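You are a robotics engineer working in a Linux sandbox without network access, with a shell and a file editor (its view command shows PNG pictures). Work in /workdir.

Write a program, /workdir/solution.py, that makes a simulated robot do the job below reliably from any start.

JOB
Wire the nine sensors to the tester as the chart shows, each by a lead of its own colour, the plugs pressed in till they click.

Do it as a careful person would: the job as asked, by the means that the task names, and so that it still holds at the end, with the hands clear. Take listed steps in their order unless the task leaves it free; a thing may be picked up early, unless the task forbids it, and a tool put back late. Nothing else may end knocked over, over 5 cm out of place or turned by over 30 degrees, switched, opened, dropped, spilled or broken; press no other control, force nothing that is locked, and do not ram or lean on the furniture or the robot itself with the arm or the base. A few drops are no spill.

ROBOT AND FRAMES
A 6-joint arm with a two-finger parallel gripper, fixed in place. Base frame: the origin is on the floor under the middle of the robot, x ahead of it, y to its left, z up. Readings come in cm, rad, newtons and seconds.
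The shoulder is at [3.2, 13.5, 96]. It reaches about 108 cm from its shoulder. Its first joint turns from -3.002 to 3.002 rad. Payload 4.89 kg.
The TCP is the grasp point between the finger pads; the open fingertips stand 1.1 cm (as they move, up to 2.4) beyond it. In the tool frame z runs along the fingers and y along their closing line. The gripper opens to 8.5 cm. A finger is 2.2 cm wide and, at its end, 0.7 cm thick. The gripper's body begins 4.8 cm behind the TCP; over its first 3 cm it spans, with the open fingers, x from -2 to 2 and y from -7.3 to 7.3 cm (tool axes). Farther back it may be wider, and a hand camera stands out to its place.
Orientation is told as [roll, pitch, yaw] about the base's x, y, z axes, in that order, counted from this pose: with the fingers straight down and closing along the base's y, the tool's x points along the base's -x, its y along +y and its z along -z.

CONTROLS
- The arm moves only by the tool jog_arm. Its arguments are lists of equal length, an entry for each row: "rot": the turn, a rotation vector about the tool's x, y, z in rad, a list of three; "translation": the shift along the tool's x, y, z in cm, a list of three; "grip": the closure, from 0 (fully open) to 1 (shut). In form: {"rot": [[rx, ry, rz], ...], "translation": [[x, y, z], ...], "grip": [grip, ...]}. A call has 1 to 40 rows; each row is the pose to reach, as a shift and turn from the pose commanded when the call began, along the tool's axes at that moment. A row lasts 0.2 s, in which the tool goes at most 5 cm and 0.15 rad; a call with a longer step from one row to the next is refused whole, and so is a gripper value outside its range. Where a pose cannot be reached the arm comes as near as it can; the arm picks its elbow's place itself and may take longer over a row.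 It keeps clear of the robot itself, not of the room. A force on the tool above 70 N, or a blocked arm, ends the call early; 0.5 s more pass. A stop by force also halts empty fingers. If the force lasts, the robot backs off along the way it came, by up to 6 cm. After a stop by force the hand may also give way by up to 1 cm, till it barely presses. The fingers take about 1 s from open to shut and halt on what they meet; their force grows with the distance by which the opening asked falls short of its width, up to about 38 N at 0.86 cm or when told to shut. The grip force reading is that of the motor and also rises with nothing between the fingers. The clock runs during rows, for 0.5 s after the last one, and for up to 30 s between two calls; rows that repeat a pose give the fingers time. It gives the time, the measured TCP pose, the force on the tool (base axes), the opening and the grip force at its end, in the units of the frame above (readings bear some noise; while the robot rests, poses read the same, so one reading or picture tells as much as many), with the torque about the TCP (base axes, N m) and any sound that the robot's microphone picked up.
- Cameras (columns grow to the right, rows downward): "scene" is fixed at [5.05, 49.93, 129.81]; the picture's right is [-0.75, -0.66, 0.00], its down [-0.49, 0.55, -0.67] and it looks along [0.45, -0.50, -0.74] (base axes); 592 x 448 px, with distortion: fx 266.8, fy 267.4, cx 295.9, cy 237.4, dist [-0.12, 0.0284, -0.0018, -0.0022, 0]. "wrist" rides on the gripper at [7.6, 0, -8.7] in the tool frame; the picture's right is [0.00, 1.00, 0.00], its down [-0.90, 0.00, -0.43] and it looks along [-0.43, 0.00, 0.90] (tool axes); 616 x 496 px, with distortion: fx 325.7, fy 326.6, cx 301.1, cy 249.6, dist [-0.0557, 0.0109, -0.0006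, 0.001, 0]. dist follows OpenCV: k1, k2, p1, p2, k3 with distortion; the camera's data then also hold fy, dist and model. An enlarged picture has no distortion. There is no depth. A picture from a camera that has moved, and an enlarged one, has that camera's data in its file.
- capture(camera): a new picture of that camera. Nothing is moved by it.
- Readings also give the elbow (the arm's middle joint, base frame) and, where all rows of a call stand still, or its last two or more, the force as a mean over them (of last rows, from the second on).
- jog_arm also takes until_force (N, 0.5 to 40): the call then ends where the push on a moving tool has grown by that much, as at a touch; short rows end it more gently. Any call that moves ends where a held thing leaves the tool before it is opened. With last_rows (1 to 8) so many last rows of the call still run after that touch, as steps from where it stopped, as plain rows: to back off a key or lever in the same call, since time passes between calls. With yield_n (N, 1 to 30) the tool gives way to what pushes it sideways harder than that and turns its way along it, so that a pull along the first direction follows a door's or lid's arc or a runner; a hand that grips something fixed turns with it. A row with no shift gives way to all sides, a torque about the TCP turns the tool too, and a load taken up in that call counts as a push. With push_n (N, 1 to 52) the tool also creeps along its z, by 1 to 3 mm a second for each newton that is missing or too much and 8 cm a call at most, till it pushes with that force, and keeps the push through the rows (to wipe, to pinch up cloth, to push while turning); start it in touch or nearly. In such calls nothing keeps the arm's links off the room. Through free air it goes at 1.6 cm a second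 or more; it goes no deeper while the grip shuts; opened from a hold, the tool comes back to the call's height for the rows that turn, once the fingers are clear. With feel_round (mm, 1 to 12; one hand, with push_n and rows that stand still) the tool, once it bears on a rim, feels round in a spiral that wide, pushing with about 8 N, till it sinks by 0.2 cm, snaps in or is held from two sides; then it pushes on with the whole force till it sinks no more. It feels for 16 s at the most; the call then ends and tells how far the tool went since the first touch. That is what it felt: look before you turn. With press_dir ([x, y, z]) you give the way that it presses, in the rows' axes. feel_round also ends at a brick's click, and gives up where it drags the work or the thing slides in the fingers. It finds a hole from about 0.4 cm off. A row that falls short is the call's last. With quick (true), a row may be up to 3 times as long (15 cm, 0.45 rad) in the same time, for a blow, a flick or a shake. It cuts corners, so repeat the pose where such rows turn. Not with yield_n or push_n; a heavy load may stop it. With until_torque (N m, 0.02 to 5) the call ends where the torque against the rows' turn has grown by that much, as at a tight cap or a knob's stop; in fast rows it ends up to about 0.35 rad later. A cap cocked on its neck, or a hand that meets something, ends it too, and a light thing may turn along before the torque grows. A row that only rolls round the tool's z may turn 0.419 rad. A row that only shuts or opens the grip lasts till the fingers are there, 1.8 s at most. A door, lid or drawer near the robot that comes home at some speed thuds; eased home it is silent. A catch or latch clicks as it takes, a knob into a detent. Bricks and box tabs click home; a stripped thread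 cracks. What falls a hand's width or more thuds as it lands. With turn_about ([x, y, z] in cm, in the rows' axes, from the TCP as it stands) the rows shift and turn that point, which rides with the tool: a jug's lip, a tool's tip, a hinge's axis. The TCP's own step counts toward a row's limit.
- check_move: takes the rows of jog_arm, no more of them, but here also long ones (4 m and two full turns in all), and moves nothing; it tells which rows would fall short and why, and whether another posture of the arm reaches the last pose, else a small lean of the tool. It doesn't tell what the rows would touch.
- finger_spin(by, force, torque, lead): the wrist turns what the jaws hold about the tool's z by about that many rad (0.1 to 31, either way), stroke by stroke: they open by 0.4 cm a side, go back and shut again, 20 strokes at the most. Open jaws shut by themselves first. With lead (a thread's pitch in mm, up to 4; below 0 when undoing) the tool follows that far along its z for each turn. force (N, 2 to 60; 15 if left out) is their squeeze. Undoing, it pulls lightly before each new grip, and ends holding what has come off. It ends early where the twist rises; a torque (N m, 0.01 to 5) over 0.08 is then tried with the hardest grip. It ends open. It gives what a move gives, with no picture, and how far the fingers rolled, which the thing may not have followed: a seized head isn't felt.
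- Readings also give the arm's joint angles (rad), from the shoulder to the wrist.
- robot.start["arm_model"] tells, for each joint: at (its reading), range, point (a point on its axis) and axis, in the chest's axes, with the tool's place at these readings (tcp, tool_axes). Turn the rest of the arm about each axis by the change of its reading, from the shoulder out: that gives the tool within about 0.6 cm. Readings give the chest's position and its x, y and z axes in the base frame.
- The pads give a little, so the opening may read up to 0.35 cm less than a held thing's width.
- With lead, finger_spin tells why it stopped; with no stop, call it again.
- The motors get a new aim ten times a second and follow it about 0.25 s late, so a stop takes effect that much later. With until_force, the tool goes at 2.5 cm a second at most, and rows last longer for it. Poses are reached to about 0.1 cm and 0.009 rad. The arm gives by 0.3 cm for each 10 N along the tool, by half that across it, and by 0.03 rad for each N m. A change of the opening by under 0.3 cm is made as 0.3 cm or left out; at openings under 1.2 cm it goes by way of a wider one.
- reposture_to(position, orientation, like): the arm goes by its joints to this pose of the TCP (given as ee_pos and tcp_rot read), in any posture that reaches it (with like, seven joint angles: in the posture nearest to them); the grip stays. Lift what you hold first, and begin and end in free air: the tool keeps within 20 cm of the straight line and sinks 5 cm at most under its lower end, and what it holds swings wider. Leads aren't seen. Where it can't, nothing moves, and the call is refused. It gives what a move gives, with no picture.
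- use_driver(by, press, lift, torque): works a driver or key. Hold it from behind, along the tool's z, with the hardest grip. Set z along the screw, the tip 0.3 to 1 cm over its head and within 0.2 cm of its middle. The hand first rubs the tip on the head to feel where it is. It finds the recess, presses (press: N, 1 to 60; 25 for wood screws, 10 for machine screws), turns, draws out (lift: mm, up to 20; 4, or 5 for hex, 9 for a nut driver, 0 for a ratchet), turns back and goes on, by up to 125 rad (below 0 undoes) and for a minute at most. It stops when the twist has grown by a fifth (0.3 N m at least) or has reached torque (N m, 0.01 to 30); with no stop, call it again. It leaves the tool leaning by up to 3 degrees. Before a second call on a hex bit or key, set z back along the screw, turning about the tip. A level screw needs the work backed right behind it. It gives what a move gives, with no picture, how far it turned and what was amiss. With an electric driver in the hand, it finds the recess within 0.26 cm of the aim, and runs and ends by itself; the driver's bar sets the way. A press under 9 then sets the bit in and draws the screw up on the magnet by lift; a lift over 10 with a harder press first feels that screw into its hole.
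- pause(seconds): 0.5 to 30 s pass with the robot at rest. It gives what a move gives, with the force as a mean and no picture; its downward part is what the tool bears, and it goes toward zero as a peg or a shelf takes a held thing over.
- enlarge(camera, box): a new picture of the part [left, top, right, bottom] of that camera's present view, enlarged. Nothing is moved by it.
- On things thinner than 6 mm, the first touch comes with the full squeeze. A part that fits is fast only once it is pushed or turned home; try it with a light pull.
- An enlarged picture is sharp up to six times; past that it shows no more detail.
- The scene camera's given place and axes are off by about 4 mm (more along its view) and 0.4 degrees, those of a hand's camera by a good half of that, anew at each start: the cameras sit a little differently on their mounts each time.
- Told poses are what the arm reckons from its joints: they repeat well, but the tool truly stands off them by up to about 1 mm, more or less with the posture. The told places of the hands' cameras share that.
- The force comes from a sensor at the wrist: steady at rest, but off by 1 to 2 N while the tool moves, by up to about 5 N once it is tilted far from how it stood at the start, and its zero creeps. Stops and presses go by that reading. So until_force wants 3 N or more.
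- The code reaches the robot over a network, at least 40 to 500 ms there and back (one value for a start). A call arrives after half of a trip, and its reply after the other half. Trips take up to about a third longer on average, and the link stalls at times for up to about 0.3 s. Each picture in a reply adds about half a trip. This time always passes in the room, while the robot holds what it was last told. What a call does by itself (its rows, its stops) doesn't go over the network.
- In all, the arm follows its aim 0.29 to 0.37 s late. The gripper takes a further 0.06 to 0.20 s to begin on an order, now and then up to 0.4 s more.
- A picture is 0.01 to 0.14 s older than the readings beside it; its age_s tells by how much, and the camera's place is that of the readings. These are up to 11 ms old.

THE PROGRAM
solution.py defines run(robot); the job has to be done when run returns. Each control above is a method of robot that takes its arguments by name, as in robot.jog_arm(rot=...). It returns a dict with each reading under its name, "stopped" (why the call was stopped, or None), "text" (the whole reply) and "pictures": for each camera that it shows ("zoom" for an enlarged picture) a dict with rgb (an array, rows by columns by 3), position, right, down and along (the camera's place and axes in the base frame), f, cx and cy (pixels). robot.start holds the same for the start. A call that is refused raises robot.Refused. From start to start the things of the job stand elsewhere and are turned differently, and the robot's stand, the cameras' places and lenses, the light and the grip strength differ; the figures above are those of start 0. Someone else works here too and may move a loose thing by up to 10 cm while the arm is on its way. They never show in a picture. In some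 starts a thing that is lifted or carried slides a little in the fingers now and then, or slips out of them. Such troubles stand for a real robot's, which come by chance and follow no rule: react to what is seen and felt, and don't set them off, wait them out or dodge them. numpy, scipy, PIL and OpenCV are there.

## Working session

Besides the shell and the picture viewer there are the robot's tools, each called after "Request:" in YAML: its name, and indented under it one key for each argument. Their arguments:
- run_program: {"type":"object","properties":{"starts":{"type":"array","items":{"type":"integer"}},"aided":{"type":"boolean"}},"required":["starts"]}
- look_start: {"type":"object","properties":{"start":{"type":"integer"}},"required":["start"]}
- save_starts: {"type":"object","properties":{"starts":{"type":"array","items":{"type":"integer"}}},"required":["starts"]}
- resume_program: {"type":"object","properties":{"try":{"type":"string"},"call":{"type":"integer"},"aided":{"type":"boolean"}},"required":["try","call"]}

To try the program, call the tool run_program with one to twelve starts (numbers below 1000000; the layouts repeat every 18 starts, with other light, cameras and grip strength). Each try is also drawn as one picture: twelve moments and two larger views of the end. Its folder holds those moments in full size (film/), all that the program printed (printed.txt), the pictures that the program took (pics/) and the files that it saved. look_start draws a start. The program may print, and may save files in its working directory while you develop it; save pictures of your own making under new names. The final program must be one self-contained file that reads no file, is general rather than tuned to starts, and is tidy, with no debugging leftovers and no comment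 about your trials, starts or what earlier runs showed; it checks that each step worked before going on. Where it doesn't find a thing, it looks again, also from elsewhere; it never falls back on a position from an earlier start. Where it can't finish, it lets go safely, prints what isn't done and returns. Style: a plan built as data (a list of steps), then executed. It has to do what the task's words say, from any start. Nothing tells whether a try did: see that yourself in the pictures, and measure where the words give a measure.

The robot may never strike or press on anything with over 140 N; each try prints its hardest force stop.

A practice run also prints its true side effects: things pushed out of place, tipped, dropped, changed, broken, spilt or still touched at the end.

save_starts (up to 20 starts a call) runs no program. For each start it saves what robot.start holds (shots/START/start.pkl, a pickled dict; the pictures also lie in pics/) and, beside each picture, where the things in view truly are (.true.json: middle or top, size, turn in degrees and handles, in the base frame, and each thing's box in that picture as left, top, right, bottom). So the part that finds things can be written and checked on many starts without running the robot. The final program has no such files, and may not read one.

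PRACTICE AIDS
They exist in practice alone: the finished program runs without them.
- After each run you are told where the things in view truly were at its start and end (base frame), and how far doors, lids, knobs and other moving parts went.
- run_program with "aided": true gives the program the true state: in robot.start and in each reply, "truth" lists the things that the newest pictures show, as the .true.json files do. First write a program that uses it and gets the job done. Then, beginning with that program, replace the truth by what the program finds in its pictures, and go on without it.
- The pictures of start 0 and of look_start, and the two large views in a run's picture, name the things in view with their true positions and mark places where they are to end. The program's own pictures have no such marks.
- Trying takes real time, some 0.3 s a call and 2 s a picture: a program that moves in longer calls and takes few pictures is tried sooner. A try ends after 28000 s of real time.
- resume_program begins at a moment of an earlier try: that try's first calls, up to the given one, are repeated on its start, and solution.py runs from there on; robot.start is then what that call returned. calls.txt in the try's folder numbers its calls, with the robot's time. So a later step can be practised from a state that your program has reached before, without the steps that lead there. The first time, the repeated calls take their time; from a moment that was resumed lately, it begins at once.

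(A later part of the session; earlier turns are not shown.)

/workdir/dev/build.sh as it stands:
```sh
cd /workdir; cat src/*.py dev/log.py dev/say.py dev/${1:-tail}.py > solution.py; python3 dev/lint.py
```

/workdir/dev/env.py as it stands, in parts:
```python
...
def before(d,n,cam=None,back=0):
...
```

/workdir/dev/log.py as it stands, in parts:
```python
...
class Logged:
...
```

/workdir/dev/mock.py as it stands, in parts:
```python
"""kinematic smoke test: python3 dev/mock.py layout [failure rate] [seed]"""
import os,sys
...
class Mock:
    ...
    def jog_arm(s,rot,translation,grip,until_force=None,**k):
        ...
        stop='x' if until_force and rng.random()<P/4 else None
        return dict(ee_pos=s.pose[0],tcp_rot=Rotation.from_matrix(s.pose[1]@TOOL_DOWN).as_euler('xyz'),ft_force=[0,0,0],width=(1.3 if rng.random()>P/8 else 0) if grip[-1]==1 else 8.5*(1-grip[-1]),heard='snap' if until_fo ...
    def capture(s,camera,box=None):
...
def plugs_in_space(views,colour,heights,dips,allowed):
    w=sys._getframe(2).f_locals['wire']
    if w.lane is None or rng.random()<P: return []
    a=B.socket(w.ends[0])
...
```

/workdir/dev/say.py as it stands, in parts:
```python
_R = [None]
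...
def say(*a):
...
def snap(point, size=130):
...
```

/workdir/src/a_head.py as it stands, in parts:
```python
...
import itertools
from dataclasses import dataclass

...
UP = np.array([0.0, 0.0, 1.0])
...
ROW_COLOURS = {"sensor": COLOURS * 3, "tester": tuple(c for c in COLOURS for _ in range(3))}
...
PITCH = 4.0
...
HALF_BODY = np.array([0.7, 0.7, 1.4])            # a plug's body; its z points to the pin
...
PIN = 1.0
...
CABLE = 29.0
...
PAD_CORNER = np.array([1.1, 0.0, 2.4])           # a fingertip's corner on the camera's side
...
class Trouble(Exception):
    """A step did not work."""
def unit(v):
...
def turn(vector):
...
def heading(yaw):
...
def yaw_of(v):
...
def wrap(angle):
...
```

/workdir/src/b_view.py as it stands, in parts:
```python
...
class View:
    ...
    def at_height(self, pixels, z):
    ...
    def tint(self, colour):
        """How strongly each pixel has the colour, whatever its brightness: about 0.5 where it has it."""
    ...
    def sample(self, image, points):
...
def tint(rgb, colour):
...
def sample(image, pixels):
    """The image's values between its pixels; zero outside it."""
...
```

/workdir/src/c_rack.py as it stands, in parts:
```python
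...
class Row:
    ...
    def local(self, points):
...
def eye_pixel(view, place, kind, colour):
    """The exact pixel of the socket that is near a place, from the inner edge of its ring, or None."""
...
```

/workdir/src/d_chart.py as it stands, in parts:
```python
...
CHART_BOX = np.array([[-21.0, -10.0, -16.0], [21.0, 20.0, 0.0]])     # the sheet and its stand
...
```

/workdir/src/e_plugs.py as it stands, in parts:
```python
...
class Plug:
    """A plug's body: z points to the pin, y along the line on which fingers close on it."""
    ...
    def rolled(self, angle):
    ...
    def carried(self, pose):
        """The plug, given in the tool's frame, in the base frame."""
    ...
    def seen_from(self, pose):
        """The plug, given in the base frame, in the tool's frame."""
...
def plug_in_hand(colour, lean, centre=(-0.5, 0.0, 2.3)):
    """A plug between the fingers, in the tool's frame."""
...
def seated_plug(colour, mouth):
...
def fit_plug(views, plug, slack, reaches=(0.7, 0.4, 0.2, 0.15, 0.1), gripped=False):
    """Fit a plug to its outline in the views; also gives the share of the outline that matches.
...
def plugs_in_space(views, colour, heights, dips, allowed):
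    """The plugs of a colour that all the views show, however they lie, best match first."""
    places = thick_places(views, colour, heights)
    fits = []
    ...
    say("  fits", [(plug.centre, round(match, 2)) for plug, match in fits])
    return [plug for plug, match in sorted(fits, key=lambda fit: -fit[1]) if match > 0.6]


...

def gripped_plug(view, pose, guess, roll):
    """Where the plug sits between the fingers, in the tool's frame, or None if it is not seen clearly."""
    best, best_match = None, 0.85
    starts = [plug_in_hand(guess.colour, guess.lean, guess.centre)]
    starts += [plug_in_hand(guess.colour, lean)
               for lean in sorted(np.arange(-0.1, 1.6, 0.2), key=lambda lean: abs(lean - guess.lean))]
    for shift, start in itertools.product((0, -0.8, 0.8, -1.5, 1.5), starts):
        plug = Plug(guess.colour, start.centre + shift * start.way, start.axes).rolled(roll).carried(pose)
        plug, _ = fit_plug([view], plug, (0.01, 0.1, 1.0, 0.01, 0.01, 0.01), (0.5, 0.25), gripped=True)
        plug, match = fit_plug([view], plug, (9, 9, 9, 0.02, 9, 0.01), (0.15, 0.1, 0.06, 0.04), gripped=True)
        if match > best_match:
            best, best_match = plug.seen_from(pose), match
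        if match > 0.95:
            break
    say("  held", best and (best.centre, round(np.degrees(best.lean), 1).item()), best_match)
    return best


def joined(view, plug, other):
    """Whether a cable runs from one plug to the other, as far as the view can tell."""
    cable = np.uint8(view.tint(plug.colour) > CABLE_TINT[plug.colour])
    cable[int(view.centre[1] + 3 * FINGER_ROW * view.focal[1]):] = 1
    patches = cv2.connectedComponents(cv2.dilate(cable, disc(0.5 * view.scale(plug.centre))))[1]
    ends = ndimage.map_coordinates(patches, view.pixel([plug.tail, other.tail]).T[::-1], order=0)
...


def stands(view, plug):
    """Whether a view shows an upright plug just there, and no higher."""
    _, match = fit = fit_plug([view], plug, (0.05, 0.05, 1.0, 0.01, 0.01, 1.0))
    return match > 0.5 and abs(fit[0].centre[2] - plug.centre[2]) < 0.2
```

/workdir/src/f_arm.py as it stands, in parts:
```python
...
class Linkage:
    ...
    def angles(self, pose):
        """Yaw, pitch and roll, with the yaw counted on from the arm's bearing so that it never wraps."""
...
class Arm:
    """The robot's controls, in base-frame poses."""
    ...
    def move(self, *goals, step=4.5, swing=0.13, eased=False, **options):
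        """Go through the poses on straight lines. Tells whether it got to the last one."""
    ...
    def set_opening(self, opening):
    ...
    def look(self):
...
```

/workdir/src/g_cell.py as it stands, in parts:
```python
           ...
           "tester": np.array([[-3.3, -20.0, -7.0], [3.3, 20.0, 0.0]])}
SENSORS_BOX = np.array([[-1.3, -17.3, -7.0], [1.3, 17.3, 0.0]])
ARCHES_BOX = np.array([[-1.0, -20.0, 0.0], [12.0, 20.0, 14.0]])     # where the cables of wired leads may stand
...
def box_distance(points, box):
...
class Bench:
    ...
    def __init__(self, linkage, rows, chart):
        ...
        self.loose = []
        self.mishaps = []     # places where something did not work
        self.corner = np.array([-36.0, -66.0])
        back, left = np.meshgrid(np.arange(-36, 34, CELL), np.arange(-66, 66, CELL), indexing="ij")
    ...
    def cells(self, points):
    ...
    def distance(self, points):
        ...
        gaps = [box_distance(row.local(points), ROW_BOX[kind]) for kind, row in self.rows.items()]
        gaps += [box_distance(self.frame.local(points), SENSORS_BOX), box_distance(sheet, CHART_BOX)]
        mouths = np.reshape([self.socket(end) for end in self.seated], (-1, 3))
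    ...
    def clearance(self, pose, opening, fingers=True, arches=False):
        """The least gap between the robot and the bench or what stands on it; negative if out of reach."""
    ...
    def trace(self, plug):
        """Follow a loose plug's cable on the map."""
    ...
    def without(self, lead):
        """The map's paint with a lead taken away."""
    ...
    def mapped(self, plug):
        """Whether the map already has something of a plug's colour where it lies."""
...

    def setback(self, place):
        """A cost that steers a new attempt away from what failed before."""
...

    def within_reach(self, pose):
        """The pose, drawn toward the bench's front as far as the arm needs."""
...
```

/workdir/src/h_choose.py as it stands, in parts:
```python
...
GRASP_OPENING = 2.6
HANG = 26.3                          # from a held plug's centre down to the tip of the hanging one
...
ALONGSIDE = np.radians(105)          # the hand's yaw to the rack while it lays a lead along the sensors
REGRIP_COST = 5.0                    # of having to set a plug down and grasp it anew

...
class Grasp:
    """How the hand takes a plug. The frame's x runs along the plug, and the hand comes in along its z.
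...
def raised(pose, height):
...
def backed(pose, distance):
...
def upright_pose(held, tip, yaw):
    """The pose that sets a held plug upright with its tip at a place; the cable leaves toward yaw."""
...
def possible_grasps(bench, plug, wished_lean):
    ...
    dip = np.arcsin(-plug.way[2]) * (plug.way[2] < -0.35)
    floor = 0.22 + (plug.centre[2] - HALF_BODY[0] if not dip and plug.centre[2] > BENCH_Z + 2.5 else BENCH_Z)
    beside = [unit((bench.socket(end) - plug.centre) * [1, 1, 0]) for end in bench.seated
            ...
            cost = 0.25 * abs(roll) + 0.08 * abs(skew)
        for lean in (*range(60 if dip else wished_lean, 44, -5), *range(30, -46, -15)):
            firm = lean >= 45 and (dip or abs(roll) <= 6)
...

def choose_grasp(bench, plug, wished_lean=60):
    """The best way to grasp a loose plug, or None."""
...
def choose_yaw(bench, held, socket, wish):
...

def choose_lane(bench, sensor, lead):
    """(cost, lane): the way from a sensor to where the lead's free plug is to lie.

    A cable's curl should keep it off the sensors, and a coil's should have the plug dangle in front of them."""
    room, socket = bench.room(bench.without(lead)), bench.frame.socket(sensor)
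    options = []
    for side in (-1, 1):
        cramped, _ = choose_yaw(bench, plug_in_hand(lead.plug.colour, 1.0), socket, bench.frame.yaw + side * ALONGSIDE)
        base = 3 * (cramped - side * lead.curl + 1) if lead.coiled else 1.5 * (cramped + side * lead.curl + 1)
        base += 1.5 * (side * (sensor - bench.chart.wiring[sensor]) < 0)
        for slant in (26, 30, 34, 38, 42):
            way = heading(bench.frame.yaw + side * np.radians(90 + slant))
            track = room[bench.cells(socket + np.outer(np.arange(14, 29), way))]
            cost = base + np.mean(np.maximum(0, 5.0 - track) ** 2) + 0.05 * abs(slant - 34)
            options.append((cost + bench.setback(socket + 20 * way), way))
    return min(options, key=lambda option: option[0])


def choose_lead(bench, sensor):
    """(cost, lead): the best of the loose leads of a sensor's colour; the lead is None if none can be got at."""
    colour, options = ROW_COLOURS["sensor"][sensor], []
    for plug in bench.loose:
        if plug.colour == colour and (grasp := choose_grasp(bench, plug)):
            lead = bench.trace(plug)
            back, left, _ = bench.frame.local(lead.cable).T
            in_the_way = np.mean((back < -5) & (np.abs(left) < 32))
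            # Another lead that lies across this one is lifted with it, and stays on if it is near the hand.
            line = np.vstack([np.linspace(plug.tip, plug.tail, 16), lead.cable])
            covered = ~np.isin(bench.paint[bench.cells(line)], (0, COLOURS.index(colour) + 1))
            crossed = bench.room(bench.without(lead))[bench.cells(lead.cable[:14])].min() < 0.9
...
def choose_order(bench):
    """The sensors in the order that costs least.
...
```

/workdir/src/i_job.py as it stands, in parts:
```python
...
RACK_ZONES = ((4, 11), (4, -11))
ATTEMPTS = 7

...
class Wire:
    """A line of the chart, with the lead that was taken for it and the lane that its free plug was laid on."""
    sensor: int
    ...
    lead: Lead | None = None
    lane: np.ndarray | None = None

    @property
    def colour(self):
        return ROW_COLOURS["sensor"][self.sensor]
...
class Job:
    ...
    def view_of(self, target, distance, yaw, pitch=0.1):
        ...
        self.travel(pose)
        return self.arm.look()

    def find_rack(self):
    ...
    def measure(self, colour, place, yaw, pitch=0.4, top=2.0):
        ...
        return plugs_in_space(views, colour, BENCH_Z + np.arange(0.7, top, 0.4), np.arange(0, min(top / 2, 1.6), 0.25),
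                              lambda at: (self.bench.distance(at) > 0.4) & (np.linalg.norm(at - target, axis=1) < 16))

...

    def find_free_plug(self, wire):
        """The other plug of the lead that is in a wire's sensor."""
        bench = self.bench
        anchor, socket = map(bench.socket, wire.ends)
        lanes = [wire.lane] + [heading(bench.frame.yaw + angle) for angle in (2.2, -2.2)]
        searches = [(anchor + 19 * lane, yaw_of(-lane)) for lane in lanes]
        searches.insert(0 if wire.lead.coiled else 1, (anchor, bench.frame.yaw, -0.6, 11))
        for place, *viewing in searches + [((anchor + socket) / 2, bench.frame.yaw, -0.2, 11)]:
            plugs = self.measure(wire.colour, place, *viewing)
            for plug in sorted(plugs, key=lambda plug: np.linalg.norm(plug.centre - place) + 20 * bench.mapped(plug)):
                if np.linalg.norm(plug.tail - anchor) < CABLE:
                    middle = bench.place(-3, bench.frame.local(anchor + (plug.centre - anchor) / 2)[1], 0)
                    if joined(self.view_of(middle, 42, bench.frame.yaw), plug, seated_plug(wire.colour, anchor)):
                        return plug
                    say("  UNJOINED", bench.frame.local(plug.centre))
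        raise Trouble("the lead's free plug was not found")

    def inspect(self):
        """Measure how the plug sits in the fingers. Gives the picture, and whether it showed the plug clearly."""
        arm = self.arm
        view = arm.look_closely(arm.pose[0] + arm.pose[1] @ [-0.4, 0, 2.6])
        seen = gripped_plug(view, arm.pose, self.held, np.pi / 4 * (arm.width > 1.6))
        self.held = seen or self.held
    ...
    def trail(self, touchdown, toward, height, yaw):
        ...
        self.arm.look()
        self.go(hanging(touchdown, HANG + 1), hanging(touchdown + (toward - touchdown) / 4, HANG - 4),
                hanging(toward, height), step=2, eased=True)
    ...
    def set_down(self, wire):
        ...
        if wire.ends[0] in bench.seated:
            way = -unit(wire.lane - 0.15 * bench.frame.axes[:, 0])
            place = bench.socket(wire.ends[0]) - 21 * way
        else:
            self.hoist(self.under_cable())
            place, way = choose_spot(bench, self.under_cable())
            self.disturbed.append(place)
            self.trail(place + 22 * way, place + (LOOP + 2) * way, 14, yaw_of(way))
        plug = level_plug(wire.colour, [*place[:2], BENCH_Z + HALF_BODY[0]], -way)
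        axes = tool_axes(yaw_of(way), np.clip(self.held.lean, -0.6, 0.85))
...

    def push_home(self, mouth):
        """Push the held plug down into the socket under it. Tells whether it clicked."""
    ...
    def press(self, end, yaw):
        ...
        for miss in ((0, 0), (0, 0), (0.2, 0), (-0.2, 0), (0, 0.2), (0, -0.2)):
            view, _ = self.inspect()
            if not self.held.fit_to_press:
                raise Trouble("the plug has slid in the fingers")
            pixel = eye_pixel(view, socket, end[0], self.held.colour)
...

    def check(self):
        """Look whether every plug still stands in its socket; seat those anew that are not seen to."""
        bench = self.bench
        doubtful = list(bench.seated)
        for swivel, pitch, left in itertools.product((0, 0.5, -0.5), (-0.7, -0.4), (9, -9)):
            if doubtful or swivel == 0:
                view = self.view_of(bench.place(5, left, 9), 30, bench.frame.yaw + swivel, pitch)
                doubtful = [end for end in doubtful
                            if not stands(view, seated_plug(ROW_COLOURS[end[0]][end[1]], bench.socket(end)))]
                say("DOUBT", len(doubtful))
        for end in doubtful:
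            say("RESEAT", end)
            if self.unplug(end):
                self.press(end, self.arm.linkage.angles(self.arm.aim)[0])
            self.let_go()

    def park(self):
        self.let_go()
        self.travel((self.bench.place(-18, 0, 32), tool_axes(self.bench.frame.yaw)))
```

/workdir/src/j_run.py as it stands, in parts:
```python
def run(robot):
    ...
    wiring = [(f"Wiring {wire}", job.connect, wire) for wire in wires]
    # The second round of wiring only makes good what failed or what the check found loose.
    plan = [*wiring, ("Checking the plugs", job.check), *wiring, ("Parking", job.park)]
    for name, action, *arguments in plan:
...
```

```bash
cd /workdir && cat > tmp/ed.py <<'E'
import re
def sub(f,a,b,n=1):
    s=open(f).read(); assert s.count(a)>=1,(f,a); assert n==0 or s.count(a)==n,(f,a,s.count(a)); open(f,'w').write(s.replace(a,b))
def block(f,start,end,new):
    s=open(f).read(); i=s.index(start); j=s.index(end,i+1) if end else len(s); open(f,'w').write(s[:i]+new+s[j:])
E
cat > tmp/e1.py <<'E'
exec(open('tmp/ed.py').read())
f='src/e_plugs.py'
block(f,'def gripped_plug','def joined','''def gripped_plug(view, pose, guess, roll):
    """Where the plug sits between the fingers, in the tool's frame, or None if the view does not tell.

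    Cables in front of the plug can mimic its edges, so only a much better match overrules the guess."""
    known = plug_in_hand(guess.colour, guess.lean, guess.centre)
    _, kept = fit_plug([view], known.rolled(roll).carried(pose), (0.01, 0.1, 0.01, 0.02, 0.003, 0.01),
                       (0.1, 0.06, 0.04), gripped=True)
    best, best_match = guess if kept > 0.72 else None, np.clip(0.6 + 0.4 * kept, 0.85, 0.93)
    leans = sorted(np.arange(-0.1, 1.6, 0.2), key=lambda lean: abs(lean - guess.lean))
    starts = [known] + [plug_in_hand(guess.colour, lean) for lean in leans]
    for shift, start in itertools.product((0, -0.8, 0.8, -1.5, 1.5), starts):
        plug = Plug(guess.colour, start.centre + shift * start.way, start.axes).rolled(roll).carried(pose)
        plug, _ = fit_plug([view], plug, (0.01, 0.1, 1.0, 0.01, 0.01, 0.01), (0.5, 0.25), gripped=True)
        plug, match = fit_plug([view], plug, (9, 9, 9, 0.02, 9, 0.01), (0.15, 0.1, 0.06, 0.04), gripped=True)
        if match > best_match:
            best, best_match = plug.seen_from(pose), match
        if max(match, kept) > 0.95:
            break
    say("  held", best and (best.centre, round(np.degrees(best.lean), 1).item()), best_match, kept)
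    return best


''')
block(f,'def stands',None,'''def stands(view, plug):
    """Whether a view shows an upright plug there."""
    foot = plug.centre + list(itertools.product((-0.4, 0.4), (-0.4, 0.4), (0.3, 0.7, 1.1)))
    fits = (fit_plug([view], plug.rolled(roll), (0.1, 0.1, 0.5, 0.01, 0.01, 1.0), (0.15, 0.15, 0.1))
            for roll in (0, 0.5, -0.5))
    return (np.mean(view.sample(view.tint(plug.colour), foot) > 0.2) > 0.75
            and any(match > 0.58 and seen.centre[2] < plug.centre[2] + 0.2 for seen, match in fits))


'''.replace('foot','body'))

f='src/g_cell.py'
sub(f,'''        self.mishaps = []     # places where something did not work
''','''        self.marks = []       # (place, cost): where something did not work, or a plug was laid ready
''')
block(f,'    def setback','    def within_reach','''    def bias(self, place):
        """A cost that steers a new attempt by what happened at a place before."""
        return sum(cost for mark, cost in self.marks if np.linalg.norm((mark - place)[:2]) < 3)

''')
f='src/h_choose.py'
sub(f,'bench.setback','bench.bias',0)
sub(f,'''REGRIP_COST = 5.0 ''','''OUTWARD = np.radians(150)            # and while it holds a coiled lead, whose free plug stays near the held one
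REGRIP_COST = 5.0 ''')
block(f,'        for lean in (*range(60 if dip','def choose_grasp','''        for lean in (60, 55, 50, 45, 30, 15, 0, -15, -30, -45):
            short = (60 if dip else wished_lean + rise) - lean
            firm = lean >= max(45, 40 + rise) and (dip or abs(roll) <= 6)
            more = max(0.14 * short, -0.06 * short) if firm else REGRIP_COST + 0.02 * abs(lean - 15)
            yield Grasp(cost + more, frame, np.radians(lean), floor)


''')
sub(f,'''    floor = 0.22 +''','''    rise = np.degrees(np.arcsin(max(plug.way[2], 0)))
    floor = 0.22 +''')
block(f,'def choose_lane','def choose_lead','''def choose_lane(bench, sensor, lead):
    """(cost, lane, yaw): the way from a sensor to where the lead's free plug is to lie, and the hand's yaw.

    The cable's curl should keep it off the sensors."""
    room, socket = bench.room(bench.without(lead)), bench.frame.socket(sensor)
    options = []
    for side in (-1, 1):
        yaw = bench.frame.yaw + side * (OUTWARD if lead.coiled else ALONGSIDE)
        cramped, _ = choose_yaw(bench, plug_in_hand(lead.plug.colour, 1.0), socket, yaw)
        base = 3 * cramped + 0.3 * len(bench.seated) if lead.coiled else 1.5 * (cramped + side * lead.curl + 1)
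        base += 1.5 * (side * (sensor - bench.chart.wiring[sensor]) < 0)
        for slant in (26, 30, 34, 38, 42):
            way = heading(bench.frame.yaw + side * np.radians(90 + slant))
            track = room[bench.cells(socket + np.outer(np.arange(14, 29), way))]
            cost = base + np.mean(np.maximum(0, 5.0 - track) ** 2) * (not lead.coiled) + 0.05 * abs(slant - 34)
            options.append((cost + bench.bias(socket + 20 * way), way, yaw))
    return min(options, key=lambda option: option[0])


def correct_lane(bench, end, lane, plug):
    """(lane, yaw) for laying a lead anew, after its free plug came to rest too near the sensors."""
    back, left, _ = (plug.centre - bench.socket(end)) @ bench.frame.axes
    angle = wrap(yaw_of(lane) - bench.frame.yaw)
    side = np.sign(angle)
    swivel = wrap(side * np.arccos(max(-1, -11 / np.hypot(back, left))) - np.arctan2(left, back))
    return heading(bench.frame.yaw + side * np.clip(side * (angle + swivel), 2.0, 3.0)), bench.seated[end] + swivel


''')

f='src/i_job.py'
sub(f,'ATTEMPTS = 7','ATTEMPTS = 12')
block(f,'    def find_free_plug','    def inspect','''    def find_free_plug(self, wire):
        """The other plug of the lead that is in a wire's sensor, or None."""
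        bench = self.bench
        anchor, socket = map(bench.socket, wire.ends)
        lanes = [wire.lane] + [heading(bench.frame.yaw + angle) for angle in (2.2, -2.2)]
        searches = [(anchor + 19 * lane, yaw_of(-lane)) for lane in lanes]
        searches.insert(0 if wire.lead.coiled else 1, (anchor, bench.frame.yaw, -0.6, 11))
        for place, *viewing in searches + [((anchor + socket) / 2, bench.frame.yaw, -0.2, 11)]:
            plugs = [plug for plug in self.measure(wire.colour, place, *viewing)
                     if np.linalg.norm(plug.tail - anchor) < CABLE]
            for plug in sorted(plugs, key=lambda plug: np.linalg.norm(plug.centre - place) + 20 * bench.mapped(plug)):
                middle = bench.place(-3, bench.frame.local((anchor + plug.centre) / 2)[1], 0)
                if joined(self.view_of(middle, 42, bench.frame.yaw), plug, seated_plug(wire.colour, anchor)):
                    return plug
                say("  UNJOINED", bench.frame.local(plug.centre))
            # Other cables may hide this one; a single new plug on the lane is the lead's own.
            new = [plug for plug in plugs if not bench.mapped(plug)]
            if len(new) == 1 and np.linalg.norm((new[0].centre - anchor - 20 * wire.lane)[:2]) < 6:
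                return new[0]
        return None

''')
sub(f,'Gives the picture, and whether it showed the plug clearly.','Gives the picture, and whether it showed the plug.')
sub(f,'''        self.arm.look()
        self.go(hanging(touchdown, HANG + 1)''','''        self.go(hanging(touchdown, HANG + 1)''')
sub(f,'''            way = -unit(wire.lane - 0.15 * bench.frame.axes[:, 0])
            place = bench.socket(wire.ends[0]) - 21 * way
''','''            slant = np.arccos(12 / wire.reach)
            way = heading(bench.frame.yaw - np.copysign(slant, wire.lane @ bench.frame.axes[:, 1]))
            place = bench.socket(wire.ends[0]) - wire.reach * way
''')
sub(f,'''            self.disturbed.append(place)
            self.trail(''','''            self.disturbed.append(place)
            bench.marks.append((place, -5))      # the cable bends at the held end, which then no longer lies well
            self.trail(''')
sub(f,'''    """A line of the chart, with the lead that was taken for it and the lane that its free plug was laid on."""''','''    """A line of the chart, with the lead that was taken for it."""''')
sub(f,'''    lane: np.ndarray | None = None
''','''    lane: np.ndarray | None = None      # the way from the sensor to where the free plug was laid
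    reach: float = 21.0                 # and how far off it came to lie
    misses: int = 0                     # attempts at the free plug since then
''')
block(f,'    def push_home','    def check(self)','''    def in_hole(self):
        """Whether the held plug's pin stands in a hole, as told by a small move aside."""
        arm = self.arm
        arm.move(arm.pose)
        (position, axes), force = arm.aim, arm.force
        arm.move((position + 0.4 * axes[:, 1], axes))
        resistance = (force - arm.force) @ axes[:, 1]
        say("  HOLE", resistance)
        arm.move((position, axes))
        return resistance > 4

    def push_shoulder(self, mouth):
        """Push the plug in a socket on with the fingertips behind its body, which bears more than a grip does.

        If it does not click, it ends gripped as usual."""
        arm, axes = self.arm, self.arm.aim[1]
        held, self.held = plug_in_hand(self.held.colour, self.held.lean), None
        shoulder = mouth + 2 * HALF_BODY[2] * UP - axes @ PAD_CORNER, axes
        arm.set_opening(2.0)
        arm.move(raised(shoulder, 0.8), until_force=10)
        arm.set_opening(0.3)
        for beyond in (1.3, 2.1):
            if not arm.clicked:
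                arm.move(raised(shoulder, -beyond), step=0.25)
                say("  SHOULDER", arm.width, (arm.pose[0] - shoulder[0]), arm.force, arm.clicked)
        snap(mouth, 80)
        arm.move(raised(shoulder, 0.3))
        if not arm.clicked:
            pose = mouth - 0.7 * PIN * UP - axes @ held.tip, axes
            arm.set_opening(GRASP_OPENING)
            arm.move(pose, until_force=10)
            if not self.close_on(held.carried(pose)):
                self.disturbed.append(mouth)
                raise Trouble("the plug fell out of the socket")

    def push_home(self, mouth):
        """Push the held plug down into the socket under it. Tells whether it clicked."""
        def depth():
            say("  push", 0.3 + 0.9 * bool(force), self.held.carried(arm.pose).tip - mouth, arm.force, arm.clicked)
            return (mouth - self.held.carried(arm.pose).tip)[2]

        arm = self.arm
        arm.clicked = force = False
        flush = arm.aim[0] + mouth - self.held.carried(arm.pose).tip, arm.aim[1]
        # The first push only feels for the hole.
        arm.move(raised(flush, 0.3), raised(flush, -PIN - 0.3), step=0.25, until_force=10)
        if (sunk := depth()) > 0 and not arm.clicked:
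            force = True
            arm.move(raised(flush, -sunk), raised(flush, -PIN - 1.2), step=0.25, until_force=35)
            if depth() > 0.55 and not arm.clicked and self.in_hole() and not arm.clicked:
                self.push_shoulder(mouth)
        if self.held:
            self.go(raised(arm.pose, 0.1 if arm.clicked else 2), step=1)
        return arm.clicked

    def press(self, end, yaw):
        """Bring the held plug down on a socket, press it in till it clicks, and let go."""
        def over(*places):
            poses = [upright_pose(self.held, socket + out * outward + height * UP, yaw) for out, height in places]
            return [pose for pose in poses[:-1] if bench.clearance(pose, arm.width, fingers=False) > 0.3] + poses[-1:]

        arm, bench = self.arm, self.bench
        socket, frame = bench.socket(end), turn(yaw * UP)
        # Coming in low and from outside the rows, the hand pushes other cables aside instead of down on the socket.
        outward, offset = (-bench.frame.axes[:, 0], 4) if end[0] == "sensor" else (bench.frame.axes[:, 0], 0)
        for attempt, miss in enumerate(((0, 0), (0, 0), (0.2, 0), (-0.2, 0), (0, 0.2), (0, -0.2))):
            if attempt:
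                self.feel(*over((0, 1.5), (offset, 5)))
            if not (self.inspect()[1] or attempt == 0) or not self.held.fit_to_press:
                raise Trouble("the plug has slid in the fingers")
            if attempt:
                arm.move(*over((3.5, 5), (3.5, 0.3), (-2, 0.3), (0, 0.3)), until_force=6)
                self.go(*over((0, 1.2)), step=1)
            else:
                self.feel(*over((offset, 5), (offset, 1.2), (0, 1.2)))
            pixel = eye_pixel(self.inspect()[0], socket, end[0], self.held.colour)
            if pixel is not None:
                self.eye_offsets.append((view.at_height(pixel, socket[2]) - socket) @ frame)
            mouth = socket + frame @ (np.median(self.eye_offsets[-3:] or [np.zeros(3)], 0) + [*miss, 0])
            arm.move(upright_pose(self.held, mouth + 0.5 * UP, yaw), until_force=10)
            if self.push_home(mouth):
                bench.seated[end] = yaw
                self.withdraw()
                return
            snap(socket)
        raise Trouble("the plug did not click")

    def unplug(self, end):
        """Pull the plug out of a socket."""
        arm, bench = self.arm, self.bench
        socket, held = bench.socket(end), plug_in_hand(ROW_COLOURS[end[0]][end[1]], 1.05)
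        others = copy.copy(bench)
        others.seated = {other: yaw for other, yaw in bench.seated.items() if other != end}
        pose = upright_pose(held, socket - PIN * UP, choose_yaw(others, held, socket, bench.seated[end])[1])
        behind = backed(pose, 4)
        arm.opening = GRASP_OPENING
        self.travel(bench.within_reach(raised(behind, 12)))
        self.feel(behind, pose)
        del bench.seated[end]
        if not self.close_on(held.carried(pose)):
            raise Trouble("the plug is no longer in its socket")
        self.go(raised(pose, 3), step=0.3)

    # Steps

    def plug_sensor(self, wire, place, lane=None, yaw=None):
        """Lift the held lead off a place, lay its free plug on a lane and press the held one into the sensor."""
        bench = self.bench
        socket = bench.socket(wire.ends[0])
        if lane is None:
            _, lane, yaw = choose_lane(bench, wire.sensor, wire.lead)
        wire.lane, wire.misses = lane, 0
        self.hoist(place)
        self.disturbed.append(socket + 20 * lane)
        length = min(28, -17.5 / (lane @ bench.frame.axes[:, 0]))
        self.trail(socket + length * lane, socket + 0.43 * length * lane, 15, yaw)
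        self.press(wire.ends[0], yaw := choose_yaw(bench, self.held, socket, yaw)[1])
        say("  yaw", np.degrees(yaw - bench.frame.yaw), "lane", np.degrees(wrap(yaw_of(wire.lane) - bench.frame.yaw)))

    def plug_tester(self, wire, plug):
        """Bring the free plug of the sensor's lead over the sensors and press it into the tester."""
        arm, bench = self.arm, self.bench
        anchor, socket = map(bench.socket, wire.ends)
        if not wire.misses:
            wire.reach = np.clip(np.linalg.norm((plug.centre - anchor)[:2]) + 2, 16, 21)
        wire.misses += 1
        self.take(wire, plug, 50)
        _, yaw = choose_yaw(bench, self.held, socket, yaw_of(anchor - socket))
        say("  yaw", np.degrees(yaw - bench.frame.yaw), "cost", _)
        halfway = np.array([*(anchor + arm.aim[0])[:2] / 2, socket[2] + 13])
        self.feel(raised(arm.aim, 2), upright_pose(self.held, halfway, (arm.linkage.angles(arm.aim)[0] + yaw) / 2),
                  bench.within_reach(upright_pose(self.held, socket + 13 * UP, yaw)))
        self.press(wire.ends[1], yaw)

    def lay_anew(self, wire, plug):
        """Take a lead out of its sensor to lay its free plug, which is None if it was not found, in a better place."""
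        bench, end = self.bench, wire.ends[0]
        bench.marks.append((bench.socket(end) + 20 * wire.lane, 3))
        laid_badly = plug and not wire.misses and bench.frame.local(plug.centre)[0] > -8
        lane = correct_lane(bench, end, wire.lane, plug) if laid_badly else ()
        self.unplug(end)
        say("UNPLUGGED")
        self.plug_sensor(wire, plug.centre if plug else self.under_cable(), *lane)

    def advance(self, wire):
        """Bring a wire one step on, from whatever state its lead is in."""
        bench = self.bench
        sensor, socket = wire.ends
        if sensor in bench.seated:
            plug = self.find_free_plug(wire)
            anchor, lane, side = bench.socket(sensor), wire.lane, np.sign(wire.lane @ bench.frame.axes[:, 1])
            plug and say("  MATE along", (plug.centre - anchor) @ lane, "front", (plug.centre - anchor) @ np.cross(UP, lane) * side, "turn", side * np.degrees(wrap(yaw_of(plug.way) - yaw_of(lane))), "dip", np.degrees(np.arcsin(-plug.way[2])), "roll", np.degrees(np.arcsin(plug.axes[2, 1])))
            if plug and wire.misses < 3 and choose_grasp(bench, plug):
                self.plug_tester(wire, plug)
            else:
                self.lay_anew(wire, plug)
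            return
        if socket in bench.seated:
            self.unplug(socket)
        else:
            wire.lead = self.find_lead(wire)
            say("WIRE", wire, "curl", wire.lead.curl, wire.lead.coiled)
            self.disturbed.append(wire.lead.plug.centre)
            bench.marks.append((wire.lead.plug.centre, 3))
            bench.take(wire.lead)
            self.take(wire, wire.lead.plug, 60)
        self.plug_sensor(wire, self.under_cable())

    def connect(self, wire):
        """Wire one sensor to its socket."""
        for attempt in itertools.count():
            if all(end in self.bench.seated for end in wire.ends):
                return
            if attempt == ATTEMPTS:
                raise Trouble("it did not work in several attempts")
            try:
                self.advance(wire)
            except Trouble as trouble:
                say("TROUBLE", trouble)
                snap(self.arm.pose[0])
                try:
                    if self.held:
                        self.set_down(wire)
                except Trouble as further:
                    say("TROUBLE", further)
                self.let_go()

''')
sub(f,'''            pixel = eye_pixel(self.inspect()[0], socket, end[0], self.held.colour)
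''','''            view, _ = self.inspect()
            pixel = eye_pixel(view, socket, end[0], self.held.colour)
''')
block(f,'    def check(self)','    def park','''    def check(self):
        """Look whether every plug still stands in its socket; seat those anew that are not seen to."""
        bench = self.bench
        doubtful = list(bench.seated)
        for swivel, pitch, left in itertools.product((0, 0.5, -0.5), (-0.7, -0.4), (9, -9)):
            if doubtful:
                view = self.view_of(bench.place(5, left, 9), 30, bench.frame.yaw + swivel, pitch)
                doubtful = [end for end in doubtful
                            if not stands(view, seated_plug(ROW_COLOURS[end[0]][end[1]], bench.socket(end)))]
                say("DOUBT", len(doubtful))
        for end in doubtful:
            say("RESEAT", end)
            try:
                self.unplug(end)
                self.press(end, self.arm.linkage.angles(self.arm.aim)[0])
            except Trouble as trouble:
                say("TROUBLE", trouble)
                self.let_go()

''')
sub('src/j_run.py','''    # The second round of wiring only makes good what failed or what the check found loose.
    plan = [*wiring, ("Checking the plugs", job.check), *wiring, ("Parking", job.park)]''','''    # The second round only makes good what failed or what the check found loose.
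    plan = [*wiring, ("Checking the plugs", job.check)] * 2 + [("Parking", job.park)]''')
E
python3 tmp/e1.py && sed -i 's/> 3300/> 4200/' dev/log.py && sh dev/build.sh; cat dev/lint.py | head -50; grep -n "def eye_pixel" -A28 src/c_rack.py; grep -E '^ *(43|45|77|85|193|227) .*fits' runs/016_start9/say.txt runs/016_start10/say.txt
```

```text
import ast,sys,builtins,symtable
src=open('/workdir/solution.py').read(); tree=ast.parse(src)
top=symtable.symtable(src,'s','exec')
known={s.get_name() for s in top.get_symbols() if s.is_assigned() or s.is_imported() or s.is_namespace()}|set(dir(builtins))
used=set()
def walk(t):
    for s in t.get_symbols():
        if s.is_referenced() and s.is_global():
            used.add(s.get_name())
            if s.get_name() not in known: print('UNDEFINED',s.get_name(),'in',t.get_name())
        if t.get_type()=='function' and s.is_local() and not s.is_referenced() and not s.get_name().startswith(('_','.')) and '-u' in sys.argv:
            def fr(t,n): return any((n in c.get_identifiers() and c.lookup(n).is_free()) for c in t.get_children())
            if not fr(t,s.get_name()): print('unused local',s.get_name(),'in',t.get_name())
    for c in t.get_children(): walk(c)
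walk(top)
funcs={n.name:(n,0) for n in tree.body if isinstance(n,ast.FunctionDef)}
cls={c.name:{n.name:(n,1) for n in c.body if isinstance(n,ast.FunctionDef)} for c in tree.body if isinstance(c,ast.ClassDef)}
attrs={c.name:set(cls[c.name])|{n.attr for n in ast.walk(c) if isinstance(n,ast.Attribute) and isinstance(n.ctx,ast.Store)}|{n.target.id for n in c.body if isinstance(n,ast.AnnAssign)} for c in tree.body if isinstance(c,ast.ClassDef)}
OBJ={'arm':'Arm','bench':'Bench','job':'Job','linkage':'Linkage','eyes':'Eyes','hand':'Hand'}
def check(call,fn,skip):
    a=fn.args; names=[x.arg for x in a.args][skip:]
    if any(isinstance(x,ast.Starred) for x in call.args) or any(k.arg is None for k in call.keywords): return
    kw=[k.arg for k in call.keywords]; n=len(call.args)
    need=names[:len(names)-len(a.defaults)]
    if (n>len(names) and not a.vararg) or any(x not in kw for x in need[n:]) or (not a.kwarg and any(k not in names+[x.arg for x in a.kwonlyargs] for k in kw)):
        print('ARGS',call.lineno,ast.unparse(call)[:100])
for node in tree.body:
    me=node.name if isinstance(node,ast.ClassDef) else None
    def owner(v):
        name=v.id if isinstance(v,ast.Name) else v.attr if isinstance(v,ast.Attribute) else None
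        o=me if name=='self' else OBJ.get(name)
        return o if o in cls else None
    for n in ast.walk(node):
        if isinstance(n,ast.Attribute):
            used.add(n.attr)
            if owner(n.value) and n.attr not in attrs[owner(n.value)]: print('NO ATTR',n.lineno,ast.unparse(n))
        if isinstance(n,ast.Call):
            if isinstance(n.func,ast.Name) and n.func.id in funcs: check(n,*funcs[n.func.id])
            elif isinstance(n.func,ast.Attribute) and owner(n.func.value) and n.func.attr in cls[owner(n.func.value)]: check(n,*cls[owner(n.func.value)][n.func.attr])
if '-u' in sys.argv:
    print('unused:',[k for k in (known-set(dir(builtins)))|set().union(*attrs.values()) if k not in used and not k.startswith('_')])
    print('long lines:',[i+1 for i,l in enumerate(src.split('\n')) if len(l)>120])
67:def eye_pixel(view, place, kind, colour):
68-    """The exact pixel of the socket that is near a place, from the inner edge of its ring, or None."""
69-    angles = np.linspace(0, 2 * np.pi, 32, endpoint=False)
70-    spokes = np.stack([np.cos(angles), np.sin(angles), 0 * angles], 1)
71-    if not view.shows(place + 1.3 * spokes).all():
72-        return None
73-    image, radius = view.tint(colour), EYE_RADIUS[kind]
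74-    steps = np.arange(-1.0, 1.01, 0.1)
75-    tries = place + np.array([[x, y, 0] for x in steps for y in steps])
76-    ring = view.sample(image, tries[:, None] + (radius + 0.22) * spokes[::2])
77-    inside = view.sample(image, tries[:, None] + (radius - 0.22) * spokes[::2])
78-    place = tries[np.argmax(np.quantile(ring, 0.15, axis=1) - inside.mean(1))]
79-    radii = np.arange(radius - 0.3, radius + 0.3, 0.01)
80-    for _ in range(3):
81-        profile = view.sample(image, place + spokes[:, None] * radii[:, None])
82-        low, high = np.median(profile[:, :10]), np.median(profile.max(1))
83-        edge = radii[np.argmax(profile > (low + high) / 2, 1)]
84-        place = place + 2 * (edge[:, None] * spokes).mean(0)
85-    if high - low < 0.1 or edge.std() > 0.05 or abs(edge.mean() - radius) > 0.18:
86-        return None
87-    return view.pixel(place)
88-
89-
90-def socket_sightings(view, rows):
91-    """(kind, index, pixel) of every socket that the view shows clearly."""
92-    found = [(kind, index, eye_pixel(view, row.socket(index), kind, colour))
93-             for kind, row in rows.items() for index, colour in enumerate(ROW_COLOURS[kind])]
94-    return [sighting for sighting in found if sighting[2] is not None]
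95-
runs/016_start9/say.txt:  43   107   145   fits [(array([74.08,  3.9 , 79.08]), np.float64(0.97))]
runs/016_start9/say.txt:  77   198   251   fits [(array([75.15, -5.9 , 80.96]), np.float64(0.59)), (array([74.1 ,  3.88, 79.08]), np.float64(0.97)), (array([76.2 ,  5.57, 81.75]), np.float64(0.56))]
runs/016_start9/say.txt:  85   207   259   fits [(array([74.1 ,  3.89, 79.08]), np.float64(0.97)), (array([76.24,  5.58, 81.38]), np.float64(0.64))]
runs/016_start10/say.txt:  43   120   145   fits [(array([59.52,  3.53, 75.31]), np.float64(0.96))]
runs/016_start10/say.txt: 193   561   717   fits [(array([69.21,  0.46, 78.67]), np.float64(0.98)), (array([ 70.16, -17.81,  81.01]), np.float64(0.62)), (array([87.56, -3.71, 77.75]), np.float64(0.46)), (array([81.05, -5.94, 82.66]), np.float64(0.78)), (array([70.13,  5.87, 80.99]), np.float64(0.55))]
runs/016_start10/say.txt: 227   658   875   fits [(array([66.44, -2.35, 75.8 ]), np.float64(0.99)), (array([80.71, -1.99, 82.12]), np.float64(0.55)), (array([87.67, -3.65, 77.71]), np.float64(0.51)), (array([81.05, -5.98, 82.21]), np.float64(0.56))]
```

```bash
cd /workdir && cat > tmp/e2.py <<'E'
exec(open('tmp/ed.py').read())
sub('src/a_head.py','import dataclass','import dataclass, field')
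f='src/e_plugs.py'
sub(f,'''    return [plug for plug, match in sorted(fits, key=lambda fit: -fit[1]) if match > 0.6]''','''    return [plug for plug, match in fits if match > 0.6 and allowed(plug.centre)]''')
sub(f,'however they lie, best match first.','however they lie. allowed tells which places count.')
f='src/g_cell.py'
sub(f,'''SENSORS_BOX = np.array([[-1.3, -17.3, -7.0], [1.3, 17.3, 0.0]])''','''SENSOR_SECTION = np.array([[-1.3, -7.0], [1.3, 0.0]])''')
sub(f,'''        gaps += [box_distance(self.frame.local(points), SENSORS_BOX), box_distance(sheet, CHART_BOX)]''','''        back, left, height = np.moveaxis(self.frame.local(points), -1, 0)
        radius = np.hypot(back, left - PITCH * np.clip(np.round(left / PITCH), -4, 4))
        gaps += [box_distance(np.stack([radius, height], -1), SENSOR_SECTION), box_distance(sheet, CHART_BOX)]''')
f='src/h_choose.py'
sub(f,'def choose_lane(bench, sensor, lead):','def choose_lane(bench, sensor, lead, tried=()):')
sub(f,'''            options.append((cost + bench.bias(socket + 20 * way), way, yaw))''','''            options.append((cost + sum(2 * (way @ lane > 0.7) + (way @ lane > 0.995) for lane in tried), way, yaw))''')
sub(f,' + bench.bias(place), place, way))',' + abs(bench.bias(place)), place, way))')
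f='src/i_job.py'
block(f,'    lane: np.ndarray | None = None','    @property\n    def colour','''    lanes: list = field(default_factory=list)     # the ways from the sensor to where the free plug has been laid
    reach: float = 21.0                           # how far off it came to lie the last time
    misses: int = 0                               # attempts at the free plug since then

    @property
    def lane(self):
        return self.lanes[-1]

''')
sub(f,'choose_lane(bench, wire.sensor, wire.lead)','choose_lane(bench, wire.sensor, wire.lead, wire.lanes)')
sub(f,'''        wire.lane, wire.misses = lane, 0
''','''        wire.lanes.append(lane)
        wire.misses = 0
''')
sub(f,'''        bench.marks.append((bench.socket(end) + 20 * wire.lane, 3))
''','')
sub(f,'''        for attempt in itertools.count():
            if all(''','''        self.bench.marks.clear()
        for attempt in itertools.count():
            if all(''')
sub(f,'np.linalg.norm(at - target, axis=1)','np.linalg.norm(at - target, axis=-1)')
sub('dev/mock.py','if w.lane is None or','if not w.lanes or')
sub('dev/mock.py',"ft_force=[0,0,0]","ft_force=rng.normal(size=3)*8")
sub('dev/mock.py',"if until_force==35 and","if (until_force==35 or 0.9<grip[-1]<1) and")
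E
python3 tmp/e2.py && sh dev/build.sh && (python3 dev/mock.py 9 0 0 & python3 dev/mock.py 11 0.25 1; wait) 2>&1 | cut -c1-700
```

```text
== /workdir/tmp/mock9
[0] 5-F c1C: P60 -1.3* y-150/-124 M<26>(2 3 t56 d73 r-0) P60/c3 y114 -1.3* <42>CLEAR -99.0 [12. -7. 6.] [114. -30. 0.]
[48] 3-G c1: P60 -1.3* y-105/-124 M<74>(20 0 t-20) P50 y93 -1.3*
[96] 8-E c-1: P60 -1.3* y105/124 M<122>(20 -0 t-20) P50 y-116 -1.3*
[144] 9-H c-1: P60 -1.3* y105/124 M<170>(20 -0 t-20) P50 y88/2 -1.3*
[192] 2-D c1: P60 -1.3* y-105/-124 M<218>(20 0 t-20) P50 y-112/2 -1.3*
[240] 7-C c1: P55 -1.3* y-105/-124 M<266>(20 0 t-20) P50 y-108 -1.3*
[288] 6-J c1: P45/c3 -1.3* y0/-116 M<314>(20 -0 t-20) P50 y86 -1.3*
[336] 1-B c1: P60 -1.3* y-105/-124 M<362>(20 0 t-20) P50 y-103/2 -1.3*
[384] 4-A c-1: P60/c2 -1.3 <399>CLEAR 0.29 [0. 2. 2.] [ 83. -31. -0.]* y82/116 M<410>(20 -0 t-20) P50 y-101 -1.3* D0 D0 <434>PRINT All nine sensors are wired.  end ['434', '0', '6']
== /workdir/tmp/mock11
[0] 5-F c1: P60/c2 -1.3* y-105/-124 M<26>(20 -0 t-20) P50 y92/1 -1.3*
[48] 3-G c1: P60 !<56>out_of_the_fingers
[62] 3-G c1: P60 !<80>not_where_it_was
[88] 3-G c-1: !<91>not_where_it_was <93>CLEAR -99.0 [ 4. -36. -0.] [-112. 60. 0.]
[97] 3-G c1: P60 P60 P60 -1.3* y-105/-116 M<153>(20 0 t-20) !<156>not_where_it_was M<166>(20 0 t-20) !<169>not_where_it_was M<179>(20 0 t-20) P50 y86 -1.3>-2.2 <195>HOLE 10.95 <200>SHOULDER 0.3 [-0. 0. -1.3] [ 6.23 -2.44 -5.45] True
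[213] 8-E c-1: P60 -1.3* y105/124 <239>UNJOINED [-11.46 5. -5.91] M<239>(20 0 t-20) !<242>not_where_it_was M<256>(2 3 t56 d73 r-0) P60/c3 <261>MISS [-0. -0. 0.] 0 !<261>hold_of_the_plug M<275>(2 3 t56 d73 r-0) P60/c3 y-101 -1.3*
[297] 9-H c-1: !<300>not_where_it_was <302>CLEAR -99.0 [-11. -35. -0.] [-78. 60. 0.]
[306] 9-H c-1: P60 -1.3* y105/124 M<332>(20 0 t-20) P50 y81/2 -1.3*
[354] 2-D c1: !<357>not_where_it_was
[363] 2-D c1: P60/c2 !<381>not_where_it_was
[389] 2-D c1: !<392>not_where_it_was
[398] 2-D c1: P60/c2 <409>STOP [ 6.6 3.6 11.78] x [68.85 0.47 79.7 ] [ -0. 49. -96.] !<409>is_in_the_way !<414>out_of_the_fingers
[425] 2-D c1: P60 !<435>out_of_the_fingers R
[446] 2-D c-1: P60 P60 -1.3>-2.2 <479>HOLE -2.62 -1.3>-2.2 <492>HOLE 1.89 -1.3* y-105/-116 M<513>(20 -0 t-20) !<516>not_where_it_was M<534>(20 -0 t-20) P50 <544>CLEAR -0.22 [-9. -1. -1.] [55. 49. -0.] <545>CLEAR -0.18 [-9. -1. -0.] [55. 49. -0.] !<549>not_where_it_was R <560>UNJOINED [-8.99 -6.43 -5.91] M<560>(20 -0 t-20) P50 y-97/2 -1.3*
[584] 7-C c-1: P60 <596>STOP [ 2.21 -4.01 -8.66] x [ 80.05 -10.83 85.94] [ -0. -30. 97.] !<596>is_in_the_way
[614] 7-C c1: P60 -1.3>-2.2 <632>HOLE -4.22 -1.3* y-105/-124 M<653>(20 -0 t-20) P50 y-93 -1.3>-2.2 <669>HOLE 3.57 -1.3*
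[688] 6-J c1: P60 !<706>not_where_it_was
[714] 6-J c1: P60 P60 !<738>out_of_the_fingers
[748] 6-J c-1: P60 -1.3* y90/124 M<774>(20 0 t-20) P50 <784>CLEAR -0.22 [-9. 9. -1.] [-55. 49. 0.] <785>CLEAR -0.18 [-9. 9. -0.] [-55. 49. 0.] P45 y79 -1.3*
[808] 1-B c1: P60 P60 -1.3>-2.2 <841>HOLE 2.96 -1.3* y-105/-124 <862>UNJOINED [-11.46 -1. -5.91] M<862>(20 -0 t-20) P50 y-88/2 <872>STOP [-2.19 -5.14 -5.85] x [90.96 12.81 86.31] [ -0. -40. -88.] !<872>is_in_the_way R M<888>(20 -0 t-20) P50 y-88/2 -1.3*
[912] 4-A c1: P60 -1.3 <927>CLEAR 0.23 [0. 6. 2.] [-83. -30. -0.]* y-82/-124 M<938>(20 -0 t-20) P50 y-86 -1.3* D18 D18 D18 D18 D18 D18 D18 D18 D18 D18 D18 D18 <980>RESEAT ('sensor', 4) -1.3>-2.2 <991>CLEAR 0.1 [0. 2. 2.] [-90. -30. 0.] <992>HOLE 11.12 <1001>RESEAT ('tester', 5) -1.3 <1010>CLEAR 0.24 [11. -6. 2.] [ 92. -30. 0.]* <1015>RESEAT ('sensor', 2) -1.3* <1029>RESEAT ('tester', 6) -1.3 <1038>CLEAR 0.15 [ 10. -10. 2.] [ 86. -30. 0.]* <1039>CLEAR 0.24 [ 10. -10. 2.] [ 86. -30. 0.] <1040>CLEAR 0.24 [ 10. -10. 2.] [ 86. -30. 0.] <1043>RESEAT ('sensor', 7) <1049>STOP [-2.65 5.83 1.22] x [ 80.48 -14.67 85.95] [ 0. -30. 90.] !<1049>is_in_the_way <1049>CLEAR -1.84 [ 0. -14. -5.] [ 90. -30. 0.]
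```

```bash
cd /workdir && cat > tmp/e3.py <<'E'
exec(open('tmp/ed.py').read())
f='src/h_choose.py'
sub(f,'''    return heading(bench.frame.yaw + side * np.clip(side * (angle + swivel), 2.0, 3.0)), bench.seated[end] + swivel
''','''    angle = bench.frame.yaw + side * np.clip(side * (angle + swivel), 2.0, 3.0)
    return heading(angle), bench.seated[end] + swivel if np.hypot(back, left) < 10 else angle - side * 0.33
''')
f='src/i_job.py'
block(f,'    def unplug','    # Steps','''    def grip_seated(self, end):
        """Shut the fingers on the plug in a socket. Tells whether it is still there."""
        arm, bench = self.arm, self.bench
        socket, held = bench.socket(end), plug_in_hand(ROW_COLOURS[end[0]][end[1]], 1.05)
        others = copy.copy(bench)
        others.seated = {other: yaw for other, yaw in bench.seated.items() if other != end}
        pose = upright_pose(held, socket - PIN * UP, choose_yaw(others, held, socket, bench.seated[end])[1])
        behind = backed(pose, 4)
        arm.opening = GRASP_OPENING
        self.travel(bench.within_reach(raised(behind, 12)))
        self.feel(behind, pose)
        if not self.close_on(held.carried(pose)):
            del bench.seated[end]
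        return self.held is not None

    def unplug(self, end):
        if not self.grip_seated(end):
            raise Trouble("the plug is no longer in its socket")
        del self.bench.seated[end]
        self.go(raised(self.arm.aim, 3), step=0.3)

''')
block(f,'''            try:
                self.unplug(end)
                self.press''','    def park','''            try:
                if self.grip_seated(end):
                    self.go(raised(self.arm.aim, -1.2), self.arm.aim, step=0.25)
            finally:
                self.withdraw()

''')
sub(f,'seat those anew that are not seen to.','feel for those that are hidden, and press them again.')
E
python3 tmp/e3.py
cat > dev/tail_exp.py <<'E'
_move = Arm.move
def move(s, *g, **k):
    if k.get('until_force') == 35: g = (g[0], raised(g[1], 0.9))
    return _move(s, *g, **k)
Arm.move = move
def _run(robot):
    job = Job(robot); job.survey()
    order = choose_order(job.bench); say('ORDER', order)
    if any(job.bench.trace(p).coiled for p in job.bench.loose):
        keep = job.bench.loose
        order = [4, 2]
        job.bench.loose = [p for p in keep if p.colour != 'yellow' or job.bench.trace(p).coiled]
    for sensor in order[:2]:
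        wire = Wire(sensor, job.bench.chart.wiring[sensor]); job.connect(wire)
    job.grip_seated(wire.ends[0])
    for k in range(9):
        job.arm.move(raised(job.arm.aim, 0.15)); say('PULL', job.arm.force[2], job.arm.reading.get('heard'))
_print = print
def print(*a):
    say('PRINT', *a)
def run(robot):
    import traceback
    robot = _R[0] = Logged(robot)
    try:
        _run(robot)
    except Exception:
        say(traceback.format_exc()[-600:])
        robot.capture(camera='wrist')
E
sh dev/build.sh tail_exp && (python3 dev/mock.py 10 0.3 2 ) 2>&1 | cut -c1-500
```

```text
== /workdir/tmp/mock10 <0>ORDER [4, 2, 7, 8, 1, 6, 5, 0, 3]
[0] 5-F c-1C: !<3>not_where_it_was
[9] 5-F c-1: !<12>not_where_it_was
[18] 5-F c-1: P60 !<29>out_of_the_fingers
[39] 5-F c1: P60 <51>STOP [ 4.02 -7.49 -6.49] x [70.9 -7.58 86.01] [ -0. -30. 105.] !<51>is_in_the_way R
[70] 5-F c1: P60 R P60 -1.3>-1.3 <104>HOLE -7.04 !<109>slid_in_the_fingers
[129] 5-F c1: P60 <141>STOP [10.41 -3.83 10.68] x [70.9 -4.35 86.01] [ 0. -30. -105.] !<141>is_in_the_way !<143>out_of_the_fingers
[150] 5-F c-1: <152>STOP [-1.55 -4.3 4.89] x [ 63.51 -30.83 78.37] [ 0. 60. -87.] !<152>is_in_the_way
[158] 5-F c-1: <160>STOP [1.29 0.91 4.77] x [ 59.85 -15.43 78.37] [ 0. 60. -88.] !<160>is_in_the_way
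[166] 5-F c-1: !<169>not_where_it_was
[175] 5-F c-1: P60 -1.3* y105/132 M<201>(20 -0 t-20) P50 y114 -1.3>-1.3 <217>HOLE 9.48
[230] 3-G c1: !<233>not_where_it_was
[239] 3-G c1: !<242>not_where_it_was
[248] 3-G c-1: !<251>not_where_it_was
[257] 3-G c1: P60 !<275>not_where_it_was <277>CLEAR -99.0 [-13. 2. -0.] [112. 60. 0.] <278>CLEAR -99.0 [-13. 2. 1.] [112. 60. 0.] !<279>way_for_the_arm <280>CLEAR -99.0 [-13. 2. 13.] [112. 60. 0.] <281>CLEAR -99.0 [-15. 5. 15.] [112. 60. 0.] <282>CLEAR -99.0 [-15. 5. 16.] [112. 60. 0.] !<283>way_for_the_arm <284>CLEAR -99.0 [-15. 5. 28.] [112. 60. 0.]
[285] 3-G c1: !<285>way_for_the_arm <286>CLEAR -99.0 [-15. 5. 28.] [112. 60. 0.] !<287>way_for_the_arm <288>CLEAR -99.0 [-15. 5. 28.] [112. 60. 0.]
[289] 3-G c1: !<289>way_for_the_arm <290>CLEAR -99.0 [-15. 5. 28.] [112. 60. 0.] !<291>way_for_the_arm <292>CLEAR -99.0 [-15. 5. 28.] [112. 60. 0.] !<293>way_for_the_arm <294>CLEAR -99.0 [-15. 5. 28.] [112. 60. 0.] !<295>way_for_the_arm <296>CLEAR -99.0 [-15. 5. 28.] [112. 60. 0.]
!! File "<string>", line 1781, in run
!! File "<string>", line 1770, in _run
!! File "<string>", line 1674, in connect  end ['297', '0', '4']
```

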